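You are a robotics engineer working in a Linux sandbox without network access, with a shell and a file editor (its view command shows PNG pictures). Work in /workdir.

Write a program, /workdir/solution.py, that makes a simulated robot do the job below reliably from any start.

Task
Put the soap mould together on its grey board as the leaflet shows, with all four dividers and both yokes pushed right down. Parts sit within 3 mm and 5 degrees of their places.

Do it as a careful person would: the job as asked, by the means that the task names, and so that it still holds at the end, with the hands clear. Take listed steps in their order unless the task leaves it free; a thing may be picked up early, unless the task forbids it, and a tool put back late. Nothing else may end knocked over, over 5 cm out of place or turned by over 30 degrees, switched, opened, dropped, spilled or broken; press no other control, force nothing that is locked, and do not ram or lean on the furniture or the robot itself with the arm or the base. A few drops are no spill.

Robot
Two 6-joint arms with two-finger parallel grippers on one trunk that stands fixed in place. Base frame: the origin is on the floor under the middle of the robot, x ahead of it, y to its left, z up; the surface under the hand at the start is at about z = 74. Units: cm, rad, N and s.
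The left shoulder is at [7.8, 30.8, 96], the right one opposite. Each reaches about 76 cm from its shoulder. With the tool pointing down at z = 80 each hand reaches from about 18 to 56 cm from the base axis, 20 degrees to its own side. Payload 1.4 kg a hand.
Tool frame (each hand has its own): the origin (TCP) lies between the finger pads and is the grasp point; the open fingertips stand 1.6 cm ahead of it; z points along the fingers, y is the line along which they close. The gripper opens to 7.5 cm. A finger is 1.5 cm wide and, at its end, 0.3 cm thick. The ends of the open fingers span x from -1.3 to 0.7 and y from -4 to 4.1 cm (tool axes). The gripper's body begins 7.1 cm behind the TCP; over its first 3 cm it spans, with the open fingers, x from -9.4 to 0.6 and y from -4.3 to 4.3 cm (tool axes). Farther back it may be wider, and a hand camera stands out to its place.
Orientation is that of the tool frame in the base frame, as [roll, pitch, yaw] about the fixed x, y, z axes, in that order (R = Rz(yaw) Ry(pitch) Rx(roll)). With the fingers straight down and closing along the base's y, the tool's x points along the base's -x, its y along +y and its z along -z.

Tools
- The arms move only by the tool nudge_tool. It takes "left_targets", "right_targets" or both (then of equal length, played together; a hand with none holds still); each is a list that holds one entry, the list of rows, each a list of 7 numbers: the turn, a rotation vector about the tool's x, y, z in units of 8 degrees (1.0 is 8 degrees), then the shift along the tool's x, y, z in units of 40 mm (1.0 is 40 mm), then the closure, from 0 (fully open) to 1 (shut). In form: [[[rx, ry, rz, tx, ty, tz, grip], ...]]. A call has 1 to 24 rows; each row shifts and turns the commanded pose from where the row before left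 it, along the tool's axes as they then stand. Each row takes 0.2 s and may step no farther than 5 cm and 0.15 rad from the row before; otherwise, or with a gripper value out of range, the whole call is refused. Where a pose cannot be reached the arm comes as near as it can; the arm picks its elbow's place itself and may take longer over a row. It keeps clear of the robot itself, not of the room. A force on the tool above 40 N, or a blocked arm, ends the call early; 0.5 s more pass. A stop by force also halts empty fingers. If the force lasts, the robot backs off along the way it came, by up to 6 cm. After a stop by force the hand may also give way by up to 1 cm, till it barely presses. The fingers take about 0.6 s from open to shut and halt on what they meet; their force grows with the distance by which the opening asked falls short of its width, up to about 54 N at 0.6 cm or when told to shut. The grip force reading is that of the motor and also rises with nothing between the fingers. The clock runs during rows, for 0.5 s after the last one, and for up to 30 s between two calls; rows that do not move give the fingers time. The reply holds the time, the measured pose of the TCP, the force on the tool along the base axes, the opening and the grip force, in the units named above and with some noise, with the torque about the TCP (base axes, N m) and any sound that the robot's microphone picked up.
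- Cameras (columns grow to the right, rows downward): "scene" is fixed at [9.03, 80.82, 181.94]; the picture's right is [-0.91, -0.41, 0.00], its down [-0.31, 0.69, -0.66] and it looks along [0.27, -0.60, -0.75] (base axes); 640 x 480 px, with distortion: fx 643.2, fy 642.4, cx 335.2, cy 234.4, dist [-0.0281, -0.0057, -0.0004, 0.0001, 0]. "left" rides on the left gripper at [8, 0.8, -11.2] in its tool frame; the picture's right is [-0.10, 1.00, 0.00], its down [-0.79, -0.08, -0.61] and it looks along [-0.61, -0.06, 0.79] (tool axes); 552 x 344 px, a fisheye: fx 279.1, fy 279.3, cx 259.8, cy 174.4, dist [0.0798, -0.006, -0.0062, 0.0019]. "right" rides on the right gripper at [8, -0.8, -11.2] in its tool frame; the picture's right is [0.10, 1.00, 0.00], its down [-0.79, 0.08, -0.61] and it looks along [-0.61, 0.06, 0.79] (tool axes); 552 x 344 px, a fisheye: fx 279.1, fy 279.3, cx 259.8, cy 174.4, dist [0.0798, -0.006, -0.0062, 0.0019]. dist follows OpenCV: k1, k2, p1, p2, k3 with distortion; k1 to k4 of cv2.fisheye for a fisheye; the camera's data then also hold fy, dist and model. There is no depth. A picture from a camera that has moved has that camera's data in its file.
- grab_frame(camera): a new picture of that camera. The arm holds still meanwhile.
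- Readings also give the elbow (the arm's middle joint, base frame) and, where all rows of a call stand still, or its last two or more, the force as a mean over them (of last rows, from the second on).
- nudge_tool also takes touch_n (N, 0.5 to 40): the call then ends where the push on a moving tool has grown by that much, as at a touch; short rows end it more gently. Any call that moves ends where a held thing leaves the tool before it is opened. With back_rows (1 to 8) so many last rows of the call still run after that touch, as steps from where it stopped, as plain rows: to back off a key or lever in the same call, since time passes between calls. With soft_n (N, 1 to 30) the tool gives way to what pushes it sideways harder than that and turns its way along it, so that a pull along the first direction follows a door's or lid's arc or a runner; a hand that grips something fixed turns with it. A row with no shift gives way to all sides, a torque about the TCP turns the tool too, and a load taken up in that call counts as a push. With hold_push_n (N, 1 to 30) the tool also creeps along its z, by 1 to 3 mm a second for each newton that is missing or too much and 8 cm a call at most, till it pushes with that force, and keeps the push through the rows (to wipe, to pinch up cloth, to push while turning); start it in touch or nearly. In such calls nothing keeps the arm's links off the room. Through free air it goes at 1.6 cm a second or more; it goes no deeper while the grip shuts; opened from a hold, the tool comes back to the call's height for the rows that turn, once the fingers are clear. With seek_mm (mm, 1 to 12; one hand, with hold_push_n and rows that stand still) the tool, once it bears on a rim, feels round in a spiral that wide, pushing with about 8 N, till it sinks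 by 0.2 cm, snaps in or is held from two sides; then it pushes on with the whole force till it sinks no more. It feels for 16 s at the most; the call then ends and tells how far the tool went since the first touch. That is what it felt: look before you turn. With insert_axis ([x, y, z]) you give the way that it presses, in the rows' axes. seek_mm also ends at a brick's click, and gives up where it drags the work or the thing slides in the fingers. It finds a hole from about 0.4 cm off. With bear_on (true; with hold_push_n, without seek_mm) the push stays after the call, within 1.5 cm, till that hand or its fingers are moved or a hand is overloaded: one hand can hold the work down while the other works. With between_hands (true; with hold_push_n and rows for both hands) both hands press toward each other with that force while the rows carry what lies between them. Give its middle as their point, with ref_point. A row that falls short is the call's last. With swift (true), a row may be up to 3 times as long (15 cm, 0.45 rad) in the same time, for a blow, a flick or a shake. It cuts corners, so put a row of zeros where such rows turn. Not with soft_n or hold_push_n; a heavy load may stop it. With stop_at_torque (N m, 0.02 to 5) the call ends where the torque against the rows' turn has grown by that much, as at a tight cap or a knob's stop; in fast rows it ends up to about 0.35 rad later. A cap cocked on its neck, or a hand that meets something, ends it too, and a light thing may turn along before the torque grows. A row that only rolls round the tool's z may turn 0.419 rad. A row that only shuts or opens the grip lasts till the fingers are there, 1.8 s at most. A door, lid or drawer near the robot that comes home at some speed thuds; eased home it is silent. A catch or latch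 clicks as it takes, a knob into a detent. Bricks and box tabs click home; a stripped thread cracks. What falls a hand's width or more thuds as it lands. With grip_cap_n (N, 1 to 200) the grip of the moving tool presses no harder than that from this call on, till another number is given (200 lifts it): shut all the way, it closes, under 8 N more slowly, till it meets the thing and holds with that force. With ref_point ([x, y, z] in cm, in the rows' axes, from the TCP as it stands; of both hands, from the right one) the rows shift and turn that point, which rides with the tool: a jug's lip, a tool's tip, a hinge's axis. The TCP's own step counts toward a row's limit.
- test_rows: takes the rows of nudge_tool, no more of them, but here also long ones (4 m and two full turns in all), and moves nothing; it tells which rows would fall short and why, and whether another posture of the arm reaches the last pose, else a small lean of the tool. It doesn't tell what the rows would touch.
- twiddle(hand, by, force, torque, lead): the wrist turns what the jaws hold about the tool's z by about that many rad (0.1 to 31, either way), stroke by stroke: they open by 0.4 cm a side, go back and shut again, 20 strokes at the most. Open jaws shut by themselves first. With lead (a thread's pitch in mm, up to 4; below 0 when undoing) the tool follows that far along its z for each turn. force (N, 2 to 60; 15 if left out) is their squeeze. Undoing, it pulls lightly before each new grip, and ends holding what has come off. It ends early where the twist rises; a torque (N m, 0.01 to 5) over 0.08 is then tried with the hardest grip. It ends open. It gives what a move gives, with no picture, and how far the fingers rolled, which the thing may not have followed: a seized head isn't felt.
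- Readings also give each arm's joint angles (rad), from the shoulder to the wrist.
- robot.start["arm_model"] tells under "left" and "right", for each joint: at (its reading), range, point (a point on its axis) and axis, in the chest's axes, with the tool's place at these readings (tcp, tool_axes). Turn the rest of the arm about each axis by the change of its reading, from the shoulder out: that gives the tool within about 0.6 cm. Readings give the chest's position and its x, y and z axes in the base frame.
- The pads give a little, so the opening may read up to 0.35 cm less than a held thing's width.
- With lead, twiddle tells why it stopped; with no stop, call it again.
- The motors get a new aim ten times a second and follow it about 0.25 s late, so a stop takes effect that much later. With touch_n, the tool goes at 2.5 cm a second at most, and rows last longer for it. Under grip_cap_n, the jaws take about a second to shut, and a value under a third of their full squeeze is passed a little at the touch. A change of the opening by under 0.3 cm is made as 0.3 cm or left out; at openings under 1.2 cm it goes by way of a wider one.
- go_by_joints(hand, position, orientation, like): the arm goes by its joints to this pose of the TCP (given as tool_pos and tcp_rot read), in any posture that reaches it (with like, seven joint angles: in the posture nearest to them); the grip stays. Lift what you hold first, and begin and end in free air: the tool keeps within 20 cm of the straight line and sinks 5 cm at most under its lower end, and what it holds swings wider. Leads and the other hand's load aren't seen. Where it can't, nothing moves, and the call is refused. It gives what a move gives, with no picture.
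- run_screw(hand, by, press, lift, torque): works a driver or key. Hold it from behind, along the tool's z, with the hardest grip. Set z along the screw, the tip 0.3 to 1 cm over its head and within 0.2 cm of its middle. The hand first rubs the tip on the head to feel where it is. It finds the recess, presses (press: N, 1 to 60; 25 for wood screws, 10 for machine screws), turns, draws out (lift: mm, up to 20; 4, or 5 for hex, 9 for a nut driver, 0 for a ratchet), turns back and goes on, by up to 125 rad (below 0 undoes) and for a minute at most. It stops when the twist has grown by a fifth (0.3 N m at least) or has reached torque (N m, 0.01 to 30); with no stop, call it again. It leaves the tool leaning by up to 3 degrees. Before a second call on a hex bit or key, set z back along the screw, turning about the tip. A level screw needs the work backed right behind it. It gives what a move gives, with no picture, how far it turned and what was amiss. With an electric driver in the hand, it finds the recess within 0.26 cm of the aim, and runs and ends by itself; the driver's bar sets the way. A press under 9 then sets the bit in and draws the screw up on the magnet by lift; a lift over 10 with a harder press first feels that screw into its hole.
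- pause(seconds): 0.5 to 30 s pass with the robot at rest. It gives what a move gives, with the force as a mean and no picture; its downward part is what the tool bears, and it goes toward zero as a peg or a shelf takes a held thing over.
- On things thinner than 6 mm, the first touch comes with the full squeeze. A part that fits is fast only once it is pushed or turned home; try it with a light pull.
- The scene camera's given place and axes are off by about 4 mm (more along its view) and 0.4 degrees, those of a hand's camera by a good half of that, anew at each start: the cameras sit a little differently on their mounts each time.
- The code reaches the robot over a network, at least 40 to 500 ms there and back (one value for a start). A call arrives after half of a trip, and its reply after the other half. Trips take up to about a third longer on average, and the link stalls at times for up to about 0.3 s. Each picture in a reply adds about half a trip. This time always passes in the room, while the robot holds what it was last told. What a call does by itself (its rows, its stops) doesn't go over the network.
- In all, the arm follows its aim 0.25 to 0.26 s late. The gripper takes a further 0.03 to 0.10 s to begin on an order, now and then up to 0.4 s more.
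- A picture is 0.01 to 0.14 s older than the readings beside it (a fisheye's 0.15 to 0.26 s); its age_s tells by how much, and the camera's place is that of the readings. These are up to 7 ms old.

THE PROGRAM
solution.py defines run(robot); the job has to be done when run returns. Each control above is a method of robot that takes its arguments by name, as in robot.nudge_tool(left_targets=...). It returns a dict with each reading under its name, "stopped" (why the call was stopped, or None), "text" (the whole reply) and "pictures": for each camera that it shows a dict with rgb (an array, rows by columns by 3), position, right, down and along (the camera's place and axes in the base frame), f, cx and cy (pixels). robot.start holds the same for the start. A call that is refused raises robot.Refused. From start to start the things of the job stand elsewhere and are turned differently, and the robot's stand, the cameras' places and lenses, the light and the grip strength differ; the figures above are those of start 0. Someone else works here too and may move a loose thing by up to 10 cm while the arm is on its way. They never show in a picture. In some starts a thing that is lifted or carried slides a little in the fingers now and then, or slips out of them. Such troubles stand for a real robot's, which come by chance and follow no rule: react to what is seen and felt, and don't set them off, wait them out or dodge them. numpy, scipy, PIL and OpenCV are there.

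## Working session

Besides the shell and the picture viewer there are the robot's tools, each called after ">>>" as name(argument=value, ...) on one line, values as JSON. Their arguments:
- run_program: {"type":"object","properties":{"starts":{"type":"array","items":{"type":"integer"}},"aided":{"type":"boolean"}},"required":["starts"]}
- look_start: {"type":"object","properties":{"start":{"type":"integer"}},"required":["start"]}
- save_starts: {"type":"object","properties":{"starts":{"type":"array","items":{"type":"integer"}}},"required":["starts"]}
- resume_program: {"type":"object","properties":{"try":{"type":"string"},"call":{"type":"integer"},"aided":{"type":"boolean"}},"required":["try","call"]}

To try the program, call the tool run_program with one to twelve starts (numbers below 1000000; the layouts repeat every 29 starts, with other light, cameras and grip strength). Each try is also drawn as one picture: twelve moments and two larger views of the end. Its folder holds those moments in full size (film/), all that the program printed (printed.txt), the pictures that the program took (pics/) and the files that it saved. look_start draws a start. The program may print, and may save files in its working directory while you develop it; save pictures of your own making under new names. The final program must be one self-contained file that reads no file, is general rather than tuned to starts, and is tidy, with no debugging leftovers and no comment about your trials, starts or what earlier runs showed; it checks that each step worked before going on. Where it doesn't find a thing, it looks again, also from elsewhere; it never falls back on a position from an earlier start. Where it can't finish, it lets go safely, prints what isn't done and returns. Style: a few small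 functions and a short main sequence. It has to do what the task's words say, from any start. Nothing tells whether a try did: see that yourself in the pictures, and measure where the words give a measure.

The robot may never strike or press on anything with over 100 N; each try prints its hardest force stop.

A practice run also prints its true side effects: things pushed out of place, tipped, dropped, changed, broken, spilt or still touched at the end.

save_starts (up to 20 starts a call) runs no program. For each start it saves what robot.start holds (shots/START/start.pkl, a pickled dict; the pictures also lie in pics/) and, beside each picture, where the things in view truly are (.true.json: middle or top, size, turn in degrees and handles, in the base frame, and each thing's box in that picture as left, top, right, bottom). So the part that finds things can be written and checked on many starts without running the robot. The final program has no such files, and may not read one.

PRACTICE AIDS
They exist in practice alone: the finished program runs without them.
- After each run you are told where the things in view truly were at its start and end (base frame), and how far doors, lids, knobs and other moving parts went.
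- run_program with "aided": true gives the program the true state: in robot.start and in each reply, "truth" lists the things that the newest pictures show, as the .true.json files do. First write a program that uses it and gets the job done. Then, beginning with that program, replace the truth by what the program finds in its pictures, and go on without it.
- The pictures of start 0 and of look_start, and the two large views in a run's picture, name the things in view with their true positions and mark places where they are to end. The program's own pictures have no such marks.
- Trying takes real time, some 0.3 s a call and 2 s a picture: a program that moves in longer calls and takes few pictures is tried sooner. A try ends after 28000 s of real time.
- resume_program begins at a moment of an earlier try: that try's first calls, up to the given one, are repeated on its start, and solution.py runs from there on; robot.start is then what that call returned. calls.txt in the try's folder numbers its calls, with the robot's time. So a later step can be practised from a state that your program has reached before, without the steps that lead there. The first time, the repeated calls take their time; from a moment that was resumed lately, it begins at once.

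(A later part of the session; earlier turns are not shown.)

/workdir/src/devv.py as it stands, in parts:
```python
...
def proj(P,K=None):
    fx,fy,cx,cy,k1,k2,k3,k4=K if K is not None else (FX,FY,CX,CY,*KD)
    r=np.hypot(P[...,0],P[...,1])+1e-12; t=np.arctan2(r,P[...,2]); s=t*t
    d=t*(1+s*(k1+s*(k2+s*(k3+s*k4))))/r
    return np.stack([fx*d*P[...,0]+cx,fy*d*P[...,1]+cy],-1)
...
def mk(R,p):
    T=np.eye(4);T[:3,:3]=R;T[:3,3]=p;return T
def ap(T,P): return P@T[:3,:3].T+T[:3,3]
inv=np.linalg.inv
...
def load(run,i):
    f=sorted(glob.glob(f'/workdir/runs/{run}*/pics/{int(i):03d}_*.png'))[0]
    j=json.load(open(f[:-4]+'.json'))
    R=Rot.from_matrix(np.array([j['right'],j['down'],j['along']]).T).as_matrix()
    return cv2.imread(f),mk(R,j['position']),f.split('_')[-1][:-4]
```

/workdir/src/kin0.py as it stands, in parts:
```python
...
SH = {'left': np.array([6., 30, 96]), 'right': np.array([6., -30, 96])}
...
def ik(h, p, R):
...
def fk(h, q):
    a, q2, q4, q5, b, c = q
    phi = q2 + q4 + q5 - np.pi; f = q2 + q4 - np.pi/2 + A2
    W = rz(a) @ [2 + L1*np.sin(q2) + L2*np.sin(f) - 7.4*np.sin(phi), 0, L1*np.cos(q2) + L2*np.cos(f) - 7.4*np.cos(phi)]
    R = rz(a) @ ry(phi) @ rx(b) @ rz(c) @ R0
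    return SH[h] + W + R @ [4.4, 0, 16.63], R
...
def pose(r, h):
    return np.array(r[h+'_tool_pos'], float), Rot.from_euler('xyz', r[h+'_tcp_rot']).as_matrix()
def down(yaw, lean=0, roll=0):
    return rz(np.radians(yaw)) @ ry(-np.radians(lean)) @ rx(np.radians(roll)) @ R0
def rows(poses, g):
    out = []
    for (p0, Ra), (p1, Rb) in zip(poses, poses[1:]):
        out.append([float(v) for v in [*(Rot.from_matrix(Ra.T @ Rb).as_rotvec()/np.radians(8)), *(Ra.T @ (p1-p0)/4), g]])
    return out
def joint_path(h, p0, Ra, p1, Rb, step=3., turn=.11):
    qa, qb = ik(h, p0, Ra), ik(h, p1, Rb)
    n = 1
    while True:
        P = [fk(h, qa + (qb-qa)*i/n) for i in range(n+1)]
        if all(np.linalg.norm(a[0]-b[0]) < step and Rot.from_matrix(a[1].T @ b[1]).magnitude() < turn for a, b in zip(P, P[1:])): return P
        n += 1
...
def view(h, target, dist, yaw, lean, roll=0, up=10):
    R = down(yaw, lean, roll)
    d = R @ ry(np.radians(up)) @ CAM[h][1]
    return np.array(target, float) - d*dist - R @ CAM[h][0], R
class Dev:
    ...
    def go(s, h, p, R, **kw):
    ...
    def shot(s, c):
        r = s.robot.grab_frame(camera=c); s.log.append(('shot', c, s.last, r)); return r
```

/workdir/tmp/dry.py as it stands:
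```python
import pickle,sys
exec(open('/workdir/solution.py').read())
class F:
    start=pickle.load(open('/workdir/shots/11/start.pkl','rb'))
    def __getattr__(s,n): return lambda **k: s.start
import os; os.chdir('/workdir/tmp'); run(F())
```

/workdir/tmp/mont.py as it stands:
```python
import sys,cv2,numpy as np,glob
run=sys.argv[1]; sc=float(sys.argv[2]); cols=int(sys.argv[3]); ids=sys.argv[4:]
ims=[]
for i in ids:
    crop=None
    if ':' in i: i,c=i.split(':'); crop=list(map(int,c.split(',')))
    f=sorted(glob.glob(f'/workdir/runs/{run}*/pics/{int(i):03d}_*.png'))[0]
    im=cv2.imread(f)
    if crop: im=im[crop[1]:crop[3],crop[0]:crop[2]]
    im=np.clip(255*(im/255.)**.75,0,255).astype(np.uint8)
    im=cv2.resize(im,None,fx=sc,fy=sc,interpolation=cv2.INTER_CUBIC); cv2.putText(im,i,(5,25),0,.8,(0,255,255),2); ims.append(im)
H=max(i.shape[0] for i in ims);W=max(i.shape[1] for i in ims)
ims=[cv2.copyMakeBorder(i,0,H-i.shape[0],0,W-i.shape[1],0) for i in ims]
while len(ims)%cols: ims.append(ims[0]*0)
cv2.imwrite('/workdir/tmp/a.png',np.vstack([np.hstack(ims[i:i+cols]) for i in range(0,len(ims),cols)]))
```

View /workdir/tmp/a.png

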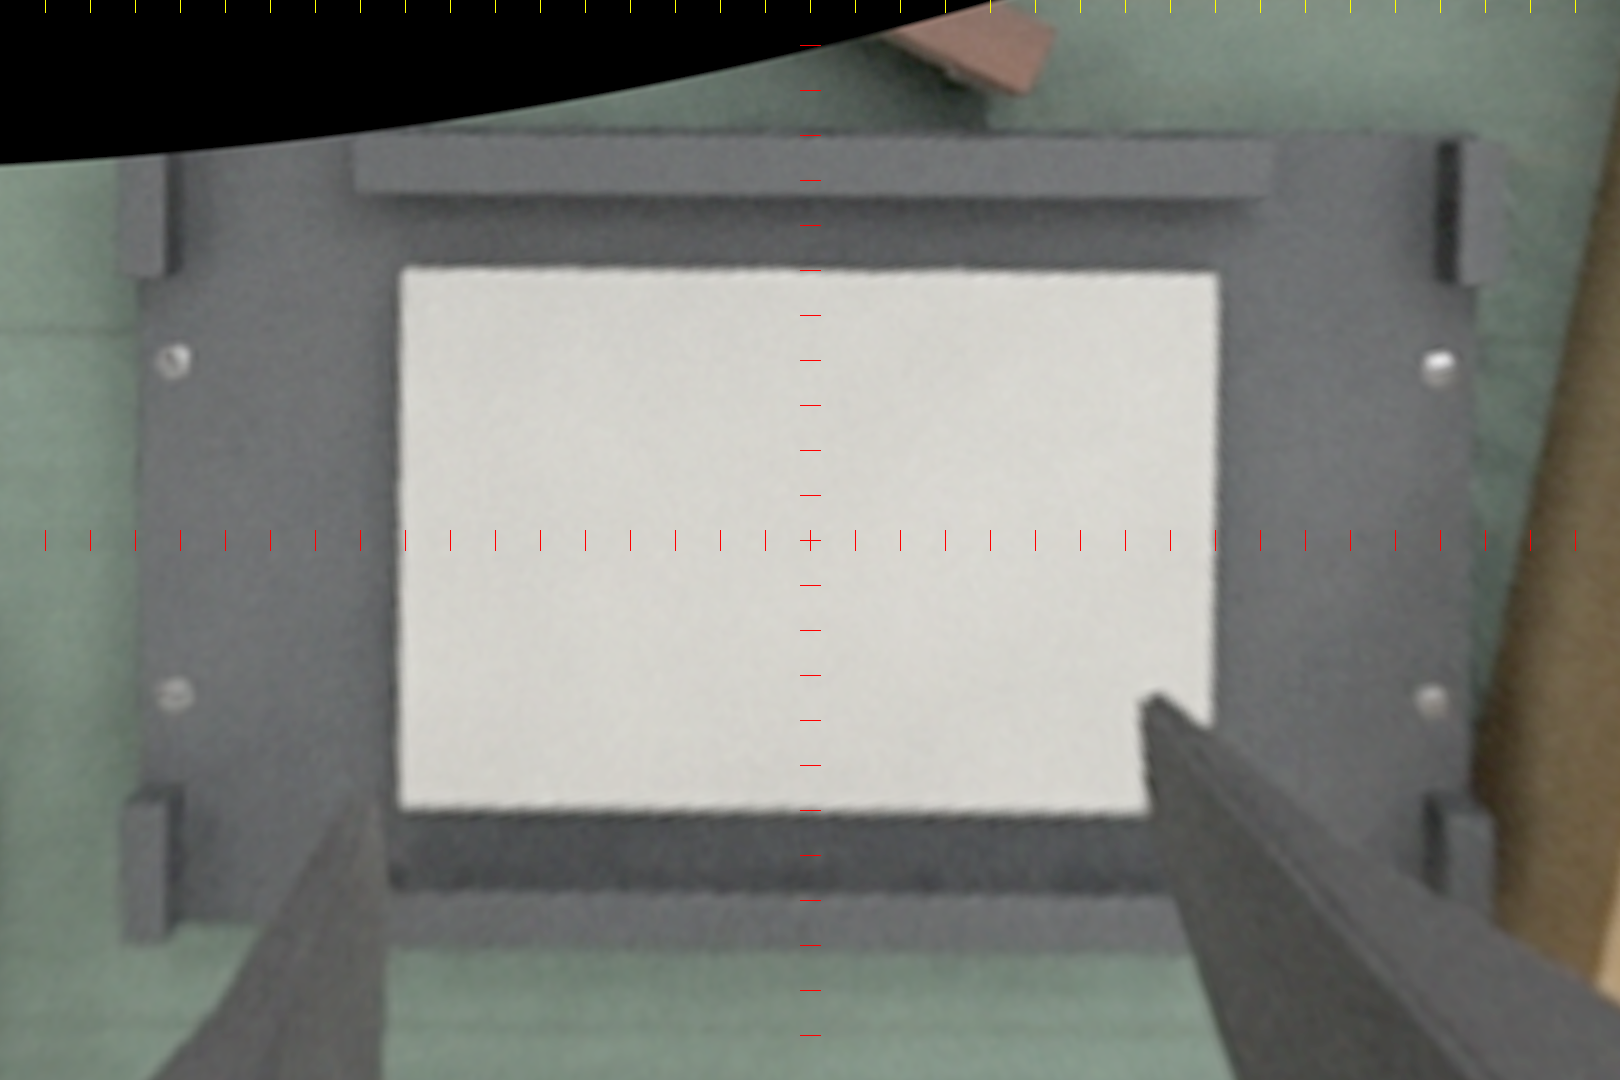

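```bash
cd /workdir; python3 - <<'E'
exec(open('/workdir/src/devv.py').read())
a=load('006',96)[0][60:140,210:320]; b=load('006',62)[0][70:150,170:280]
o=np.hstack([cv2.resize(i,None,fx=7,fy=7,interpolation=cv2.INTER_NEAREST) for i in (a,b)])
cv2.imwrite('/workdir/tmp/a.png',o)
im=load('006',5)[0]
print(im[80,192:206].T); print(im[80:90,225:235,1]); print(load('006',58)[0][110,250:272].T)
L=pickle.load(open('/workdir/runs/006_start11/log.pkl','rb'))
for e in L[:40]:
    if e[0]=='shot':
        h=e[1];r=e[2];p=e[3]['pictures'][h]
        R=Rot.from_euler('xyz',r[h+'_tcp_rot']).as_matrix()
        print(R.T@(p['position']-r[h+'_tool_pos']),R.T@p['along'],R.T@p['right'],p['age_s'])
E
```

```text
[[ 59  56  54  49  57 111 170 181 178 177 176 176 176 179]
 [ 59  56  52  49  59 115 177 188 187 187 185 185 185 186]
 [ 57  54  51  47  58 116 178 191 188 189 187 187 187 189]]
[[184 184 185 187 187 186 187 187 186 186]
 [183 184 185 187 188 186 188 187 185 186]
 [185 183 184 187 187 186 187 187 187 189]
 [185 183 184 187 189 187 186 186 185 187]
 [185 186 188 185 186 185 186 186 186 185]
 [184 183 185 185 185 184 186 188 187 185]
 [184 184 182 184 187 187 186 185 186 187]
 [185 182 183 182 187 188 185 186 185 186]
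 [184 183 186 183 187 187 183 186 187 188]
 [181 184 188 184 185 186 186 186 187 187]]
[[ 21  22  20  20  22  24  46  93 128 144 144 138 122  82  45  34  34  34  33  33  33  33]
 [ 26  26  25  25  25  23  34  67  90 100  99  96  91  64  39  39  43  44  44  45  44  45]
 [ 33  33  32  32  32  24  25  42  51  53  51  57  63  51  39  48  57  58  57  59  60  61]]
[  7.965  -0.711 -11.133] [-0.61   0.062  0.79 ] [0.101 0.995 0.   ] 0.188
[  7.931  -0.724 -11.111] [-0.609  0.06   0.791] [0.099 0.995 0.   ] 0.191
[  7.949  -0.702 -11.141] [-0.61  0.06  0.79] [ 0.098  0.995 -0.   ] 0.171
[  7.901  -0.729 -11.135] [-0.609  0.058  0.791] [0.098 0.995 0.002] 0.174
[  7.975  -0.701 -11.154] [-0.61  0.06  0.79] [0.098 0.995 0.   ] 0.177
[  7.954  -0.788 -11.114] [-0.61   0.059  0.79 ] [0.096 0.995 0.   ] 0.168
[  7.891  -0.763 -11.088] [-0.609  0.062  0.791] [ 0.1    0.995 -0.001] 0.169
[  7.936  -0.69  -11.069] [-0.61   0.059  0.79 ] [0.099 0.995 0.002] 0.185
[  7.997  -0.762 -11.119] [-0.611  0.061  0.79 ] [ 0.098  0.995 -0.001] 0.188
[  8.011  -0.678 -11.165] [-0.61  0.06  0.79] [0.098 0.995 0.   ] 0.179
[  8.022  -0.666 -11.141] [-0.611  0.062  0.789] [ 0.098  0.995 -0.002] 0.17
[  8.02   -0.709 -11.172] [-0.61   0.062  0.79 ] [ 0.099  0.995 -0.002] 0.188
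[  7.981  -0.698 -11.188] [-0.61   0.062  0.79 ] [ 0.099  0.995 -0.001] 0.17
[  7.989  -0.711 -11.133] [-0.61  0.06  0.79] [0.098 0.995 0.   ] 0.168
[  7.987  -0.731 -11.147] [-0.609  0.06   0.791] [0.098 0.995 0.001] 0.185
[  8.055  -0.768 -11.183] [-0.609  0.063  0.791] [ 0.099  0.995 -0.003] 0.188
[  7.916  -0.734 -11.139] [-0.609  0.06   0.791] [0.099 0.995 0.001] 0.195
[  7.984  -0.708 -11.154] [-0.609  0.062  0.791] [ 0.1    0.995 -0.002] 0.179
```

View /workdir/tmp/a.png

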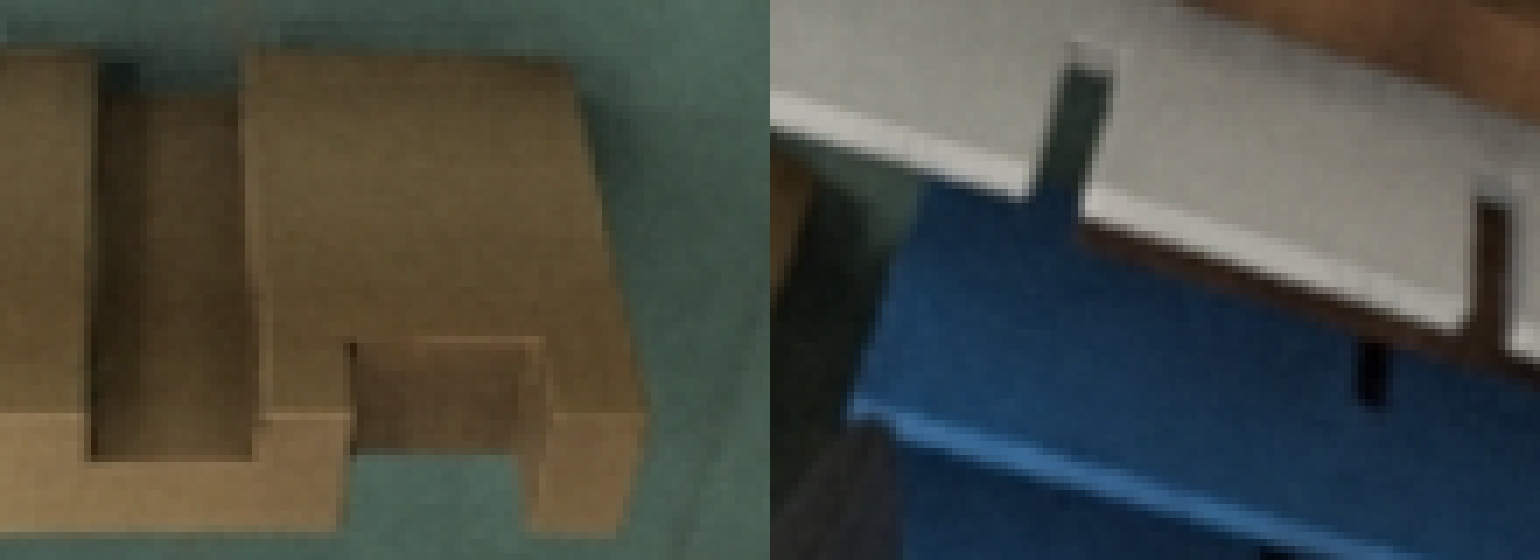

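```bash
cd /workdir; python3 - <<'E'
import cv2,numpy as np
ims=[cv2.resize(cv2.imread(f'shots/{s}/pics/000_right.png'),None,fx=.6,fy=.6,interpolation=cv2.INTER_AREA) for s in range(29)]
for s,i in enumerate(ims): cv2.putText(i,str(s),(5,200),0,.7,(0,255,255),2)
ims.append(ims[0]*0)
cv2.imwrite('tmp/a.png',np.vstack([np.hstack(ims[i*5:i*5+5]) for i in range(6)]))
for h in ('left','right'):
  print(h,[tuple(np.median(cv2.imread(f'shots/{s}/pics/000_{h}.png')[305:335,200:330].reshape(-1,3),0).astype(int).tolist()) for s in range(29)])
E
```

```text
left [(56, 58, 60), (46, 44, 44), (52, 53, 56), (46, 44, 43), (48, 49, 48), (50, 49, 48), (59, 58, 58), (44, 43, 44), (53, 53, 54), (42, 41, 42), (39, 39, 41), (43, 42, 40), (44, 42, 41), (56, 56, 57), (44, 43, 43), (45, 46, 47), (41, 40, 41), (48, 47, 46), (42, 42, 42), (45, 44, 43), (46, 45, 45), (48, 45, 45), (46, 45, 47), (33, 35, 36), (54, 54, 54), (50, 50, 49), (48, 46, 46), (60, 58, 58), (51, 49, 47)]
right [(49, 50, 51), (43, 42, 43), (55, 56, 55), (42, 40, 38), (64, 64, 63), (60, 58, 57), (45, 45, 45), (46, 45, 45), (55, 52, 52), (55, 54, 54), (45, 48, 50), (39, 39, 39), (54, 54, 56), (63, 59, 51), (49, 45, 45), (50, 50, 50), (44, 47, 49), (54, 53, 50), (49, 50, 51), (44, 43, 42), (49, 44, 40), (46, 43, 42), (60, 59, 59), (47, 47, 46), (47, 46, 48), (61, 62, 63), (51, 50, 51), (56, 54, 55), (46, 46, 47)]
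```

View /workdir/tmp/a.png

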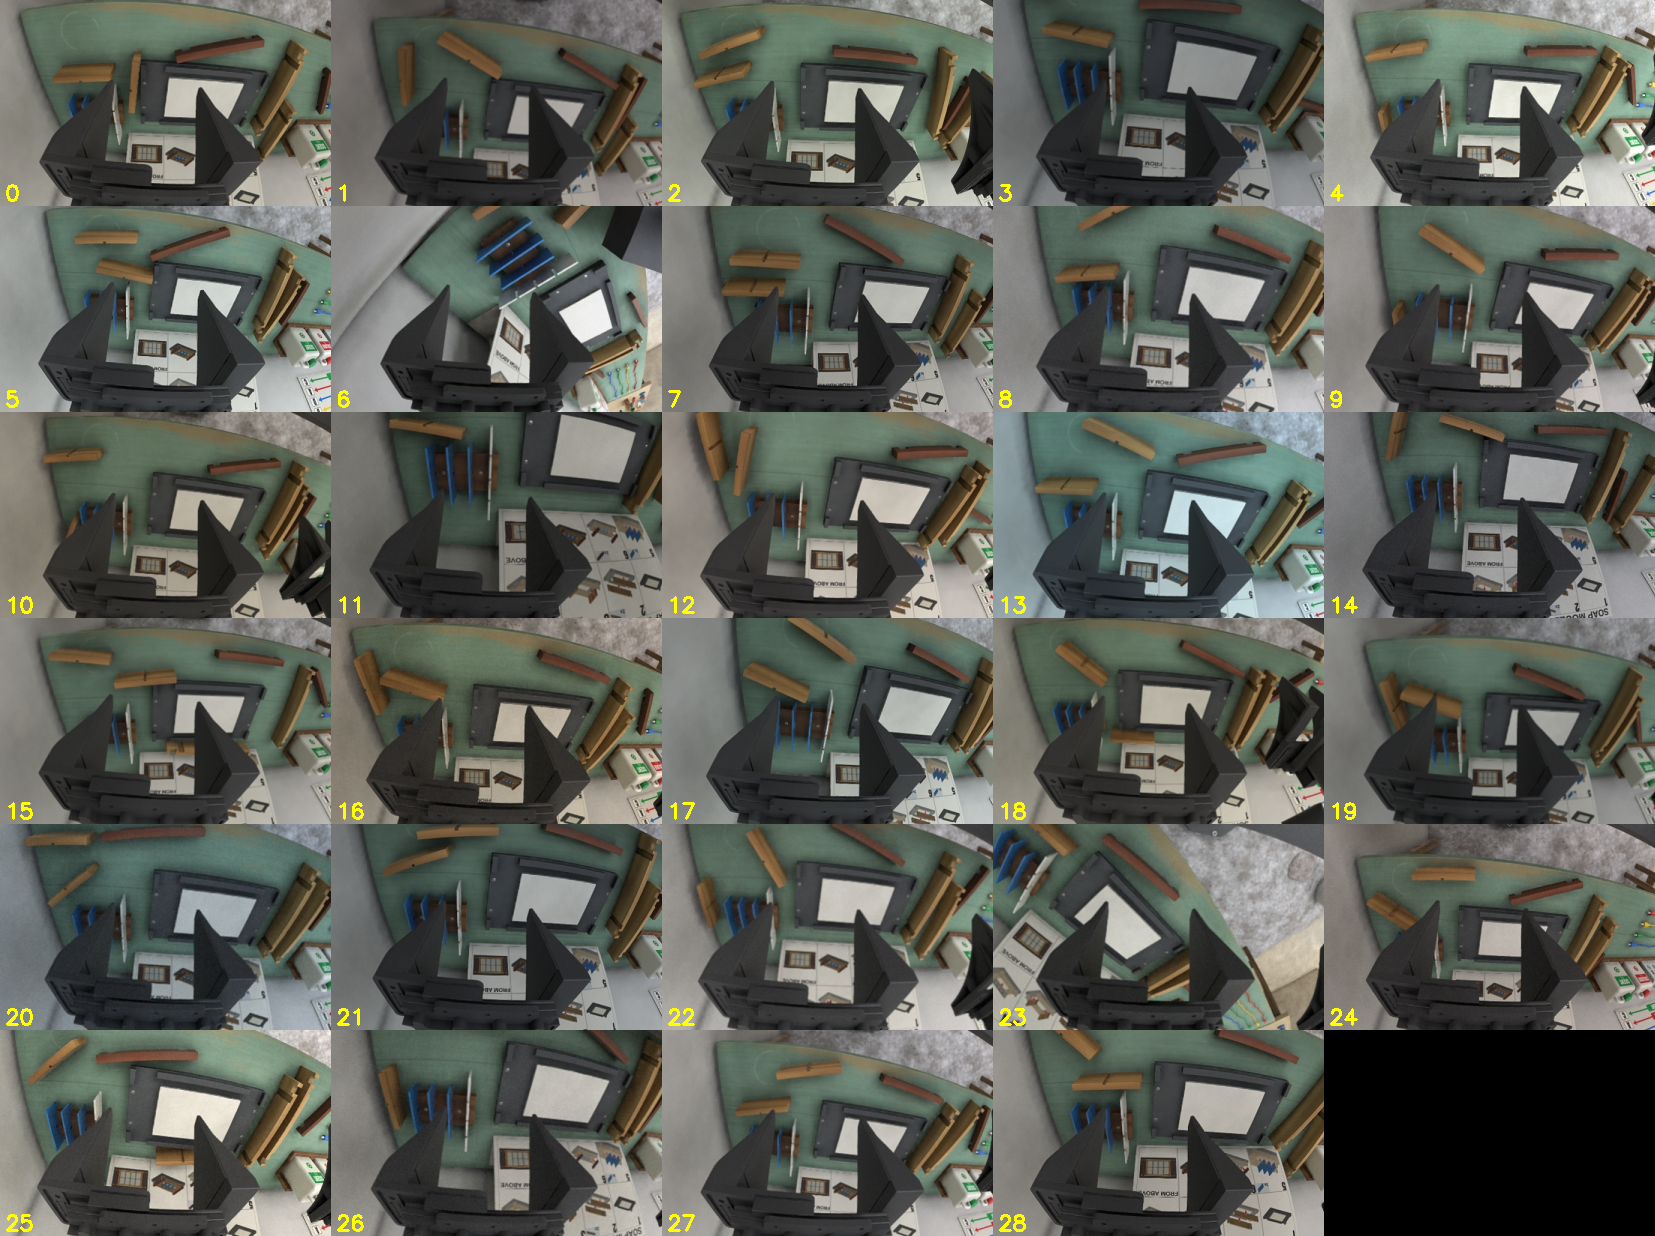

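```bash
cd /workdir; cat > src/ex2.py <<'E'
def run(robot):
    d = Dev(robot)
    def grip(h, g):
        d.g[h] = g
        r = robot.nudge_tool(**{h+'_targets': [[[0, 0, 0, 0, 0, 0, g]]*3]}); d.last = r
        print('grip', g, r[h+'_gripper_width'], r[h+'_grip_force'], r['t'])
    # hands against the wall
    d.go('left', [45, 45, 112], down(0, 70))
    d.go('right', [40, -45, 110], down(-30, 70))
    for g in (0, .3, .5, .65, .8, .95, 1):
        for h in SH:
            grip(h, g); d.shot(h)
    grip('left', .6); grip('right', 0)
    d.go('left', [34, 12, 100], down(0, 5))
    d.go('right', [34, -20, 104], down(40, 40))
    d.go('right', *view('right', [38, 12, 110], 36, 90, 55))
    d.shot('right')
    d.go('left', [34, 14, 100], down(-90, 5))
    d.shot('right')
    d.go('left', [34, 12, 100], down(50, 5))
    d.shot('right')
    d.go('left', [30, 30, 100], down(0, 5))
    h = 'right'
    d.go(h, [36, -15, 96], down(0, 10))
    for (p, R) in (([40, -3, 84], down(70, 20)), ([45, -20, 84], down(0, 10))):
        d.go(h, p, R)
        q0 = ik(h, p, R)
        for t in (1, 2, 4):
            r = robot.pause(seconds=t); print('pause', t, np.degrees(ik(h, *pose(r, h))-q0))
        for s in (.5, 1, 1.5, 2, 2.5, 2.6, 2.7, 2.2, 1.7, 1.2, .7, .2, -.3, -.4, -.5, -.6, 1, 1.5, 3.5, 0):
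            q = q0 + np.radians(s)*np.array([1, -1, 1, -1, 1, 1])
            P = fk(h, q)
            r = robot.nudge_tool(**{h+'_targets': [rows(joint_path(h, *d.cmd[h], *P), 0)]}); d.cmd[h] = P
            r2 = robot.pause(seconds=.5)
            print('step', s, np.degrees(ik(h, *pose(r, h))-q0)*[1, -1, 1, -1, 1, 1], np.degrees(ik(h, *pose(r2, h))-q0)*[1, -1, 1, -1, 1, 1], r2[h+'_ft_force'])
    pickle.dump(d.log, open('log.pkl', 'wb'))
E
cat src/kin0.py src/ex2.py > solution.py; python3 tmp/dry.py | grep -v '^step\|^grip\|^pause' | cut -c1-90
```

```text
left cmd [ 45  45 112] dp [-13.35 -34.71 -15.55] dq [-64.06  29.3  -21.84  58.94  28.34  4
right cmd [ 40 -45 110] dp [ -3.    21.68 -13.61] dq [ 30.44  43.05 -36.52  62.37  10.    
left cmd [ 34  12 100] dp [-2.35 -1.71 -3.55] dq [-2.77  0.62  7.93 -4.8  -3.2   2.61] Non
right cmd [ 34 -20 104] dp [ 3.   -3.32 -7.61] dq [ -2.9   36.94 -25.64  24.74 -16.14 -31.
unreachable right [ 39.36  -9.88 114.71] [0.26 0.35 0.88 1.56 0.91 1.13]
left cmd [ 34  14 100] dp [-2.35 -3.71 -3.55] dq [ 1.1   4.81  2.55 -5.13  3.45 88.54] Non
left cmd [ 34  12 100] dp [-2.35 -1.71 -3.55] dq [ -5.18   4.33   3.17  -7.01  -5.58 -45.0
left cmd [ 30  30 100] dp [  1.65 -19.71  -3.55] dq [-32.97  20.62 -15.05  -1.15  -0.69  3
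right cmd [ 36 -15  96] dp [ 1.   -8.32  0.39] dq [-15.1    4.5   -5.87   9.61   4.93  14.
right cmd [40 -3 84] dp [ -3.   -20.32  12.39] dq [-26.95 -15.05  -6.46  37.73  -9.99 -41.
right cmd [ 45 -20  84] dp [-8.   -3.32 12.39] dq [ -3.49 -15.85  -4.59  29.34   3.03   3.
```

```bash
cd /workdir; sed -i 's/\[40, -45, 110\], down(-30, 70)/[42, -36, 110], down(-15, 70)/; s/\[38, 12, 110\], 36, 90, 55/[38, 12, 108], 36, 85, 62/' src/ex2.py; cat src/kin0.py src/ex2.py > solution.py; python3 tmp/dry.py | grep unreach
```

```text
(no output)
```

>>> run_program(starts=[11])

```text
start 11: the program ran to its end; ended at 159 s after 130 calls; force stops 0; side effects: none; picture: runs/007_start11/film.png
truly, at the start (base frame, cm): mould side middle [34.4, 16.1, 76.8], turned 169.0 degrees; mould end middle [26.2, -33.8, 76.7], turned -3.0 degrees; yoke middle [31.4, 35.6, 75.5], turned -102.0 degrees; mould side middle [31.0, 25.3, 76.8], turned 179.0 degrees; mould end middle [32.5, -34.5, 76.7], turned -13.0 degrees; yoke middle [21.0, -5.4, 75.5], turned -25.0 degrees; long divider middle [42.0, -23.3, 76.9], turned 0.0 degrees; cross divider middle [42.0, -27.1, 76.9], turned -90.0 degrees; cross divider middle [42.0, -30.9, 76.9], turned -90.0 degrees; cross divider middle [42.0, -34.7, 76.9], turned -90.0 degrees; leaflet middle [57.6, 0.0, 88.7], turned -90.0 degrees; scent can middle [48.7, 43.0, 83.0], turned -90.0 degrees; green coupling middle [30.7, 48.9, 74.9], turned 180.0 degrees; blue coupling middle [35.3, 48.9, 74.9], turned -180.0 degrees
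truly, at the end (base frame, cm): mould side middle [34.4, 16.1, 76.8], turned 169.0 degrees; mould end middle [26.2, -33.8, 76.7], turned -3.0 degrees; yoke middle [31.4, 35.6, 75.5], turned -102.0 degrees; mould side middle [31.0, 25.3, 76.8], turned 179.0 degrees; mould end middle [32.5, -34.5, 76.7], turned -13.0 degrees; yoke middle [21.0, -5.4, 75.5], turned -25.0 degrees; long divider middle [42.0, -23.3, 76.9], turned 0.0 degrees; cross divider middle [42.0, -27.1, 76.9], turned -90.0 degrees; cross divider middle [42.0, -30.9, 76.9], turned -90.0 degrees; cross divider middle [42.0, -34.7, 76.9], turned -90.0 degrees; leaflet middle [57.6, 0.0, 88.7], turned -90.0 degrees; scent can middle [48.7, 43.0, 83.0], turned -90.0 degrees; green coupling middle [30.7, 48.9, 74.9], turned 180.0 degrees; yellow coupling middle [25.7, 48.9, 74.9], turned 180.0 degrees; blue coupling middle [35.3, 48.9, 74.9], turned -180.0 degrees; red coupling middle [20.7, 48.9, 74.9], turned 180.0 degrees
  0.23 -0.27 -0.22] [-1.9, -0.9, -0.4]
step 1 [0.6  0.33 1.01 1.25 0.63 0.66] [0.62 0.35 1.   1.22 0.63 0.64] [1.0, 0.7, -1.0]
step 1.5 [1.27 0.36 0.86 1.07 0.83 0.95] [1.28 0.35 0.92 1.14 0.83 0.94] [2.0, 2.0, -0.3]
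step 3.5 [3.49 2.68 3.11 3.22 2.77 2.54] [3.52 2.69 3.15 3.26 2.76 2.51] [2.1, 1.1, -0.6]
step 0 [0.33 0.78 0.57 0.68 0.54 0.27] [0.33 0.79 0.56 0.66 0.54 0.27] [-2.9, -2.0, 0.3]
right cmd [ 45 -20  84] dp [-0.23  0.28  0.26] dq [ 0.38 -1.02  1.03 -0.59  0.34  0.53] None [-4.6, -0.4, -0.4]
pause 1 [ 0.33 -1.01  0.99 -0.59  0.46  0.58]
pause 2 [ 0.31 -1.    0.95 -0.56  0.47  0.6 ]
pause 4 [ 0.3  -0.99  0.96 -0.69  0.42  0.5 ]
step 0.5 [0.45 0.97 0.9  0.68 0.53 0.46] [0.45 0.97 0.9  0.68 0.53 0.46] [-0.7, 0.6, 0.2]
step 1 [0.61 1.08 1.31 1.05 0.87 0.82] [0.59 1.08 1.33 1.07 0.88 0.83] [2.7, -0.4, 0.5]
step 1.5 [1.32 1.12 1.97 1.64 0.78 0.91] [1.37 1.11 1.97 1.66 0.78 0.91] [2.6, 1.6, -0.2]
step 2 [1.68 1.39 2.19 1.83 1.35 1.4 ] [1.69 1.4  2.17 1.82 1.46 1.4 ] [2.3, 0.5, -1.0]
step 2.5 [2.18 1.6  2.18 1.92 2.05 2.05] [2.18 1.59 2.19 1.94 2.05 2.05] [3.6, 0.1, 0.6]
step 2.6 [2.26 1.84 2.63 2.46 2.   2.15] [2.27 1.91 2.69 2.51 1.99 2.15] [2.8, 0.4, -1.2]
step 2.7 [2.49 1.89 2.61 2.45 1.99 2.16] [2.49 1.89 2.61 2.45 1.99 2.16] [3.6, 0.0, -0.1]
step 2.2 [2.22 1.93 2.7  2.41 1.87 2.08] [2.27 1.87 2.55 2.27 1.9  2.14] [-0.5, 0.8, -0.6]
step 1.7 [1.96 1.91 2.34 1.96 1.87 1.94] [1.86 1.87 2.26 1.92 1.87 1.92] [-1.1, -0.1, 0.1]
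step 1.2 [1.57 1.9  2.01 1.68 1.48 1.54] [1.56 1.89 1.96 1.65 1.49 1.54] [-2.2, 0.5, -0.7]
step 0.7 [1.03 1.6  1.28 1.03 0.92 1.1 ] [1.03 1.6  1.29 1.05 0.98 1.11] [-2.7, -0.3, -0.5]
step 0.2 [0.56 1.19 0.97 0.65 0.56 0.47] [0.54 1.17 0.91 0.61 0.56 0.49] [-3.0, -2.0, -0.2]
step -0.3 [-0.21  0.52  0.15 -0.    0.2   0.13] [-0.22  0.55  0.16  0.04  0.19  0.15] [-3.9, 0.3, 0.8]
step -0.4 [-0.25  0.52  0.17  0.08  0.2   0.18] [-0.25  0.53  0.16  0.06  0.2   0.18] [-2.2, -0.6, 0.1]
step -0.5 [-0.26  0.55  0.14 -0.17 -0.31 -0.22] [-0.27  0.53  0.1  -0.18 -0.31 -0.21] [-2.4, -0.4, -1.0]
step -0.6 [-0.32  0.41  0.16 -0.12 -0.28 -0.16] [-0.34  0.4   0.12 -0.15 -0.27 -0.14] [-2.4, -1.6, 0.2]
step 1 [0.72 0.51 1.05 0.82 0.52 0.46] [0.73 0.53 1.08 0.81 0.52 0.46] [2.2, 0.3, -1.2]
step 1.5 [1.17 0.66 1.23 1.01 1.08 0.82] [1.2  0.67 1.23 1.02 1.11 1.01] [1.7, 0.7, 0.2]
step 3.5 [3.28 2.79 3.24 2.89 2.84 3.03] [3.43 2.79 3.38 2.99 2.93 3.11] [3.1, 0.3, -0.4]
step 0 [0.21 0.74 0.38 0.16 0.58 0.47] [0.2  0.7  0.3  0.12 0.58 0.48] [-3.6, -0.7, 0.4]
```

```bash
cd /workdir; grep -v "^grip" runs/007_start11/printed.txt | sed -n 9,31p | cut -c1-130; grep grip runs/007_start11/printed.txt | tr '\n' ';'; ls runs/007_start11/pics/*.png | xargs -n1 basename | tr '\n' ' '
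```

```text
right cmd [ 36 -15  96] dp [0.29 0.15 0.6 ] dq [-0.25 -0.8  -0.34 -0.43  0.58  0.16] None [-0.8, -0.6, 0.1]
right cmd [40 -3 84] dp [ 0.01 -0.22  0.45] dq [-0.12 -0.81  0.24  0.31 -0.45 -0.59] None [0.0, 0.1, 1.1]
pause 1 [-0.04 -0.75  0.13  0.42 -0.58 -0.65]
pause 2 [-0.06 -0.76  0.17  0.36 -0.5  -0.64]
pause 4 [-0.04 -0.75  0.2   0.32 -0.5  -0.66]
step 0.5 [ 0.44  0.78  0.45  0.37 -0.14 -0.07] [ 0.44  0.78  0.44  0.35 -0.14 -0.07] [0.7, -0.4, 0.7]
step 1 [0.9  0.9  0.92 0.93 0.07 0.37] [0.9  0.78 0.74 0.72 0.11 0.4 ] [3.1, 1.0, 0.4]
step 1.5 [1.27 0.94 1.41 1.51 1.08 0.75] [1.28 0.87 1.33 1.4  1.02 0.76] [2.1, 1.7, 0.5]
step 2 [1.96 1.23 2.07 1.93 1.1  1.32] [1.97 1.24 2.11 1.96 1.1  1.31] [2.9, 1.9, -0.7]
step 2.5 [2.27 1.39 2.17 2.02 1.83 2.01] [2.29 1.4  2.18 2.02 1.82 2.  ] [2.7, 1.0, -1.6]
step 2.6 [2.29 1.67 2.51 2.51 2.24 2.22] [2.3  1.68 2.53 2.52 2.24 2.21] [3.3, 1.6, -0.3]
step 2.7 [2.37 1.77 2.49 2.49 2.2  2.28] [2.37 1.78 2.48 2.47 2.2  2.28] [2.0, 1.9, -0.4]
step 2.2 [2.16 1.9  2.74 2.6  2.21 2.32] [2.16 1.87 2.7  2.59 2.21 2.32] [-0.4, -0.2, -0.1]
step 1.7 [1.88 1.79 2.46 2.24 2.07 2.14] [1.85 1.78 2.42 2.2  2.08 2.17] [-1.8, -0.5, -1.0]
step 1.2 [1.51 1.8  1.42 1.32 1.55 1.61] [1.4  1.76 1.38 1.27 1.64 1.62] [-1.1, -1.1, -0.3]
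step 0.7 [0.92 1.65 1.35 1.09 1.38 1.  ] [0.91 1.64 1.32 1.08 1.37 0.95] [-1.9, -1.2, -0.4]
step 0.2 [0.63 1.07 0.81 0.71 0.32 0.24] [0.61 1.16 0.94 0.84 0.37 0.34] [-2.4, -2.0, -0.9]
step -0.3 [-0.01  0.65  0.53  0.55  0.23 -0.12] [-0.06  0.68  0.57  0.62  0.35 -0.09] [-2.8, -1.5, -0.1]
step -0.4 [-0.11  0.68  0.54  0.58  0.36 -0.04] [-0.11  0.68  0.56  0.63  0.33 -0.15] [-1.5, -1.1, 0.0]
step -0.5 [-0.22  0.28  0.11  0.05 -0.14 -0.11] [-0.2   0.32  0.18  0.17 -0.28 -0.25] [-2.8, -1.5, -1.0]
step -0.6 [-0.38  0.25  0.16  0.14 -0.16 -0.17] [-0.34  0.31  0.24  0.23 -0.27 -0.22] [-1.9, -0.9, -0.4]
step 1 [0.6  0.33 1.01 1.25 0.63 0.66] [0.62 0.35 1.   1.22 0.63 0.64] [1.0, 0.7, -1.0]
step 1.5 [1.27 0.36 0.86 1.07 0.83 0.95] [1.28 0.35 0.92 1.14 0.83 0.94] [2.0, 2.0, -0.3]
grip 0 7.5 0.0 8.3;grip 0 7.5 0.1 9.7;grip 0.3 5.3 0.0 11.3;grip 0.3 5.3 0.2 12.9;grip 0.5 3.8 0.1 14.5;grip 0.5 3.8 0.2 16.1;grip 0.65 2.6 0.0 17.7;grip 0.65 2.6 0.1 19.5;grip 0.8 1.5 0.0 21.1;grip 0.8 1.5 0.1 22.7;grip 0.95 0.4 0.0 24.4;grip 0.95 0.4 0.1 25.9;grip 1 0.0 40.7 27.5;grip 1 0.0 40.6 29.1;grip 0.6 3.0 0.0 30.7;grip 0 7.5 0.0 32.3;000_left.png 000_right.png 000_scene.png 005_left.png 007_right.png 009_left.png 012_right.png 014_left.png 016_right.png 018_left.png 021_right.png 023_left.png 025_right.png 027_left.png 030_right.png 032_left.png 034_right.png 042_right.png 045_right.png 048_right.png 
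```

```bash
cd /workdir; python3 tmp/mont.py 007 1.1 3 7 16 25 34 14 23 42 45 48
```

```text
(no output)
```

View /workdir/tmp/a.png

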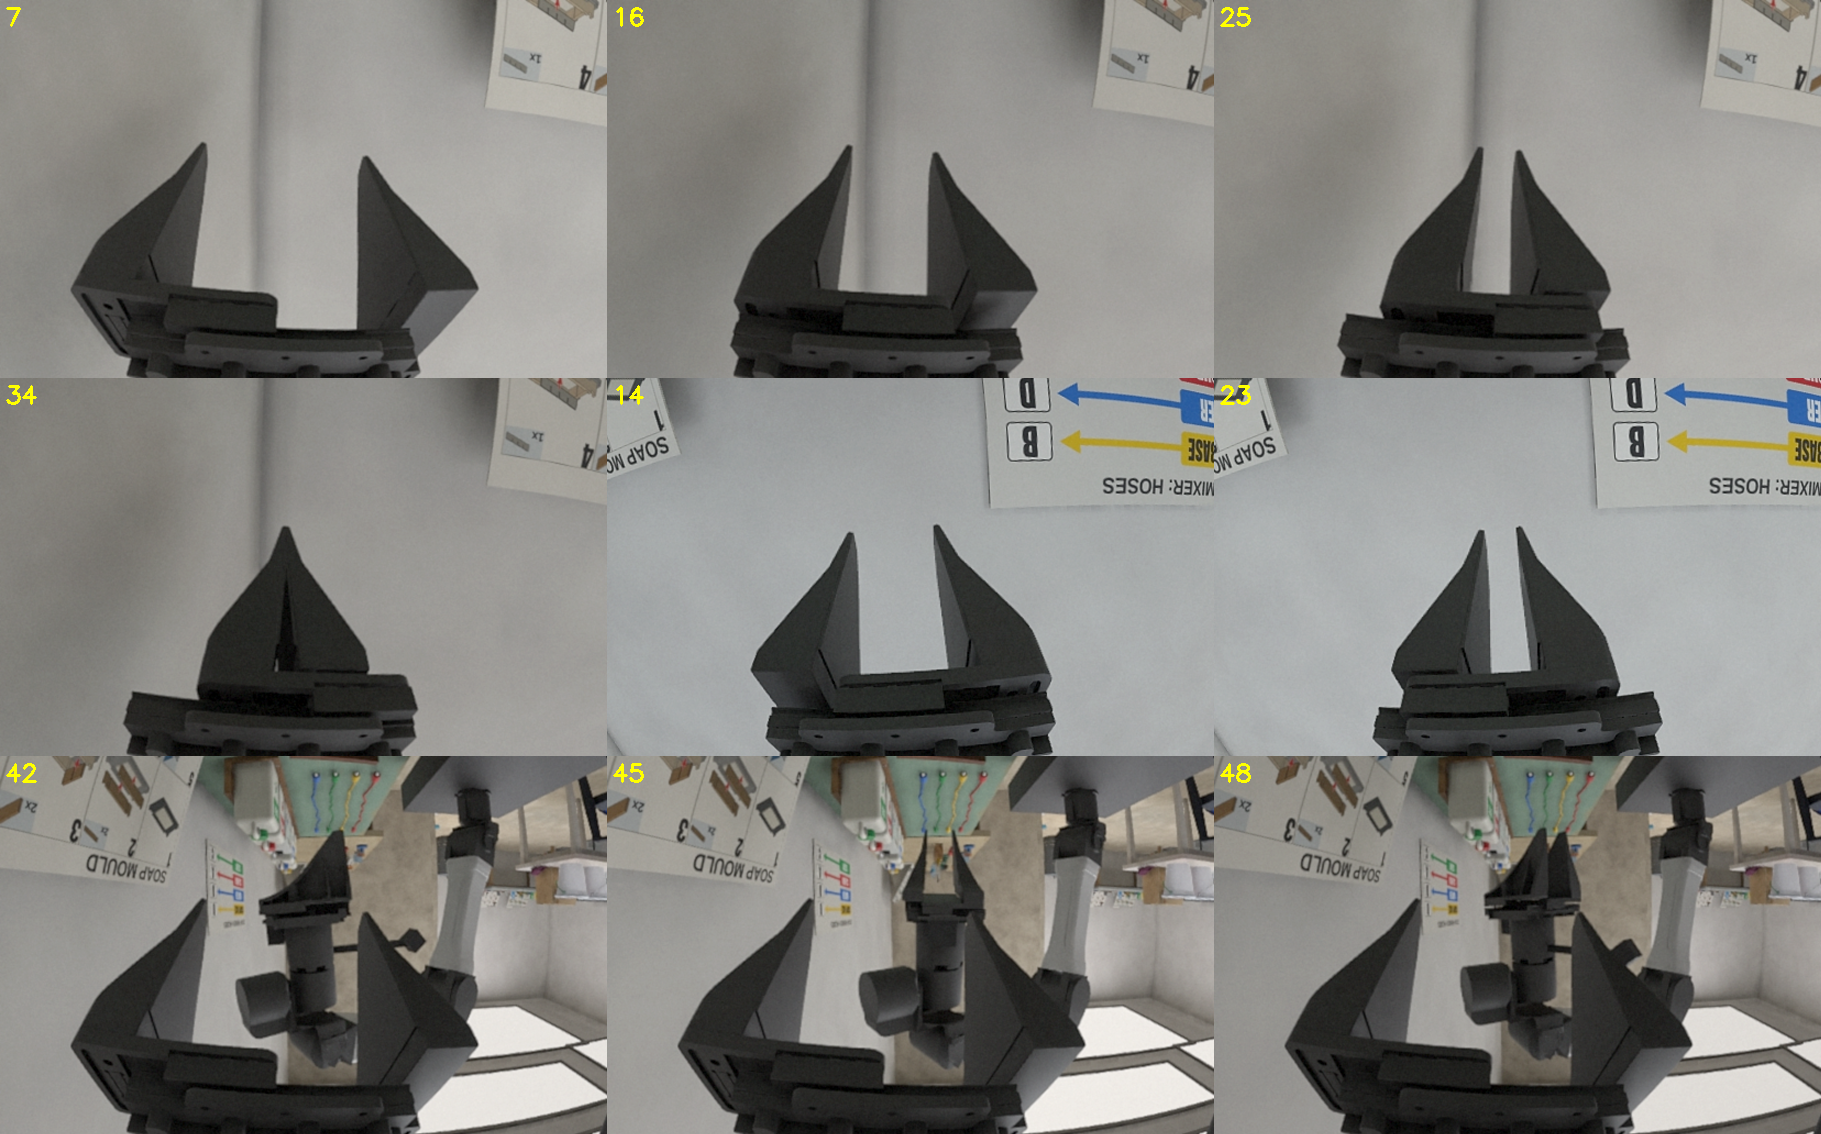

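```bash
cd /workdir; python3 - <<'E'
exec(open('/workdir/src/devv.py').read())
L=pickle.load(open('/workdir/runs/007_start11/log.pkl','rb'))
sh=[e for e in L if e[0]=='shot'][-3:]
out=[]
for k,(e,i) in enumerate(zip(sh,(42,45))):
    im,T,_=load('007',i); r=e[2]
    H=mk(Rot.from_euler('xyz',r['left_tcp_rot']).as_matrix(),r['left_tool_pos'])
    A,Z=np.meshgrid(np.arange(-20,12,1/25),np.arange(-30,5,1/25))
    P=np.stack([A,A*0-1.5,Z],-1) if k==0 else np.stack([A*0-1,A+4,Z],-1)
    uv=proj(ap(inv(T)@H,P)).astype(np.float32)
    o=cv2.remap(im,uv[...,0],uv[...,1],cv2.INTER_CUBIC); o=np.clip(255*(o/255.)**.55,0,255).astype(np.uint8)
    for a in range(-20,12,1):
        for z in range(-30,5,1):
            aa=a if k==0 else a+4
            cv2.circle(o,((a+20)*25,(z+30)*25),2 if aa%5==0 and z%5==0 else 0,(0,0,255) if aa or z else (0,255,0),-1)
    out.append(o)
cv2.imwrite('tmp/a.png',np.hstack(out))
E
```

```text
(no output)
```

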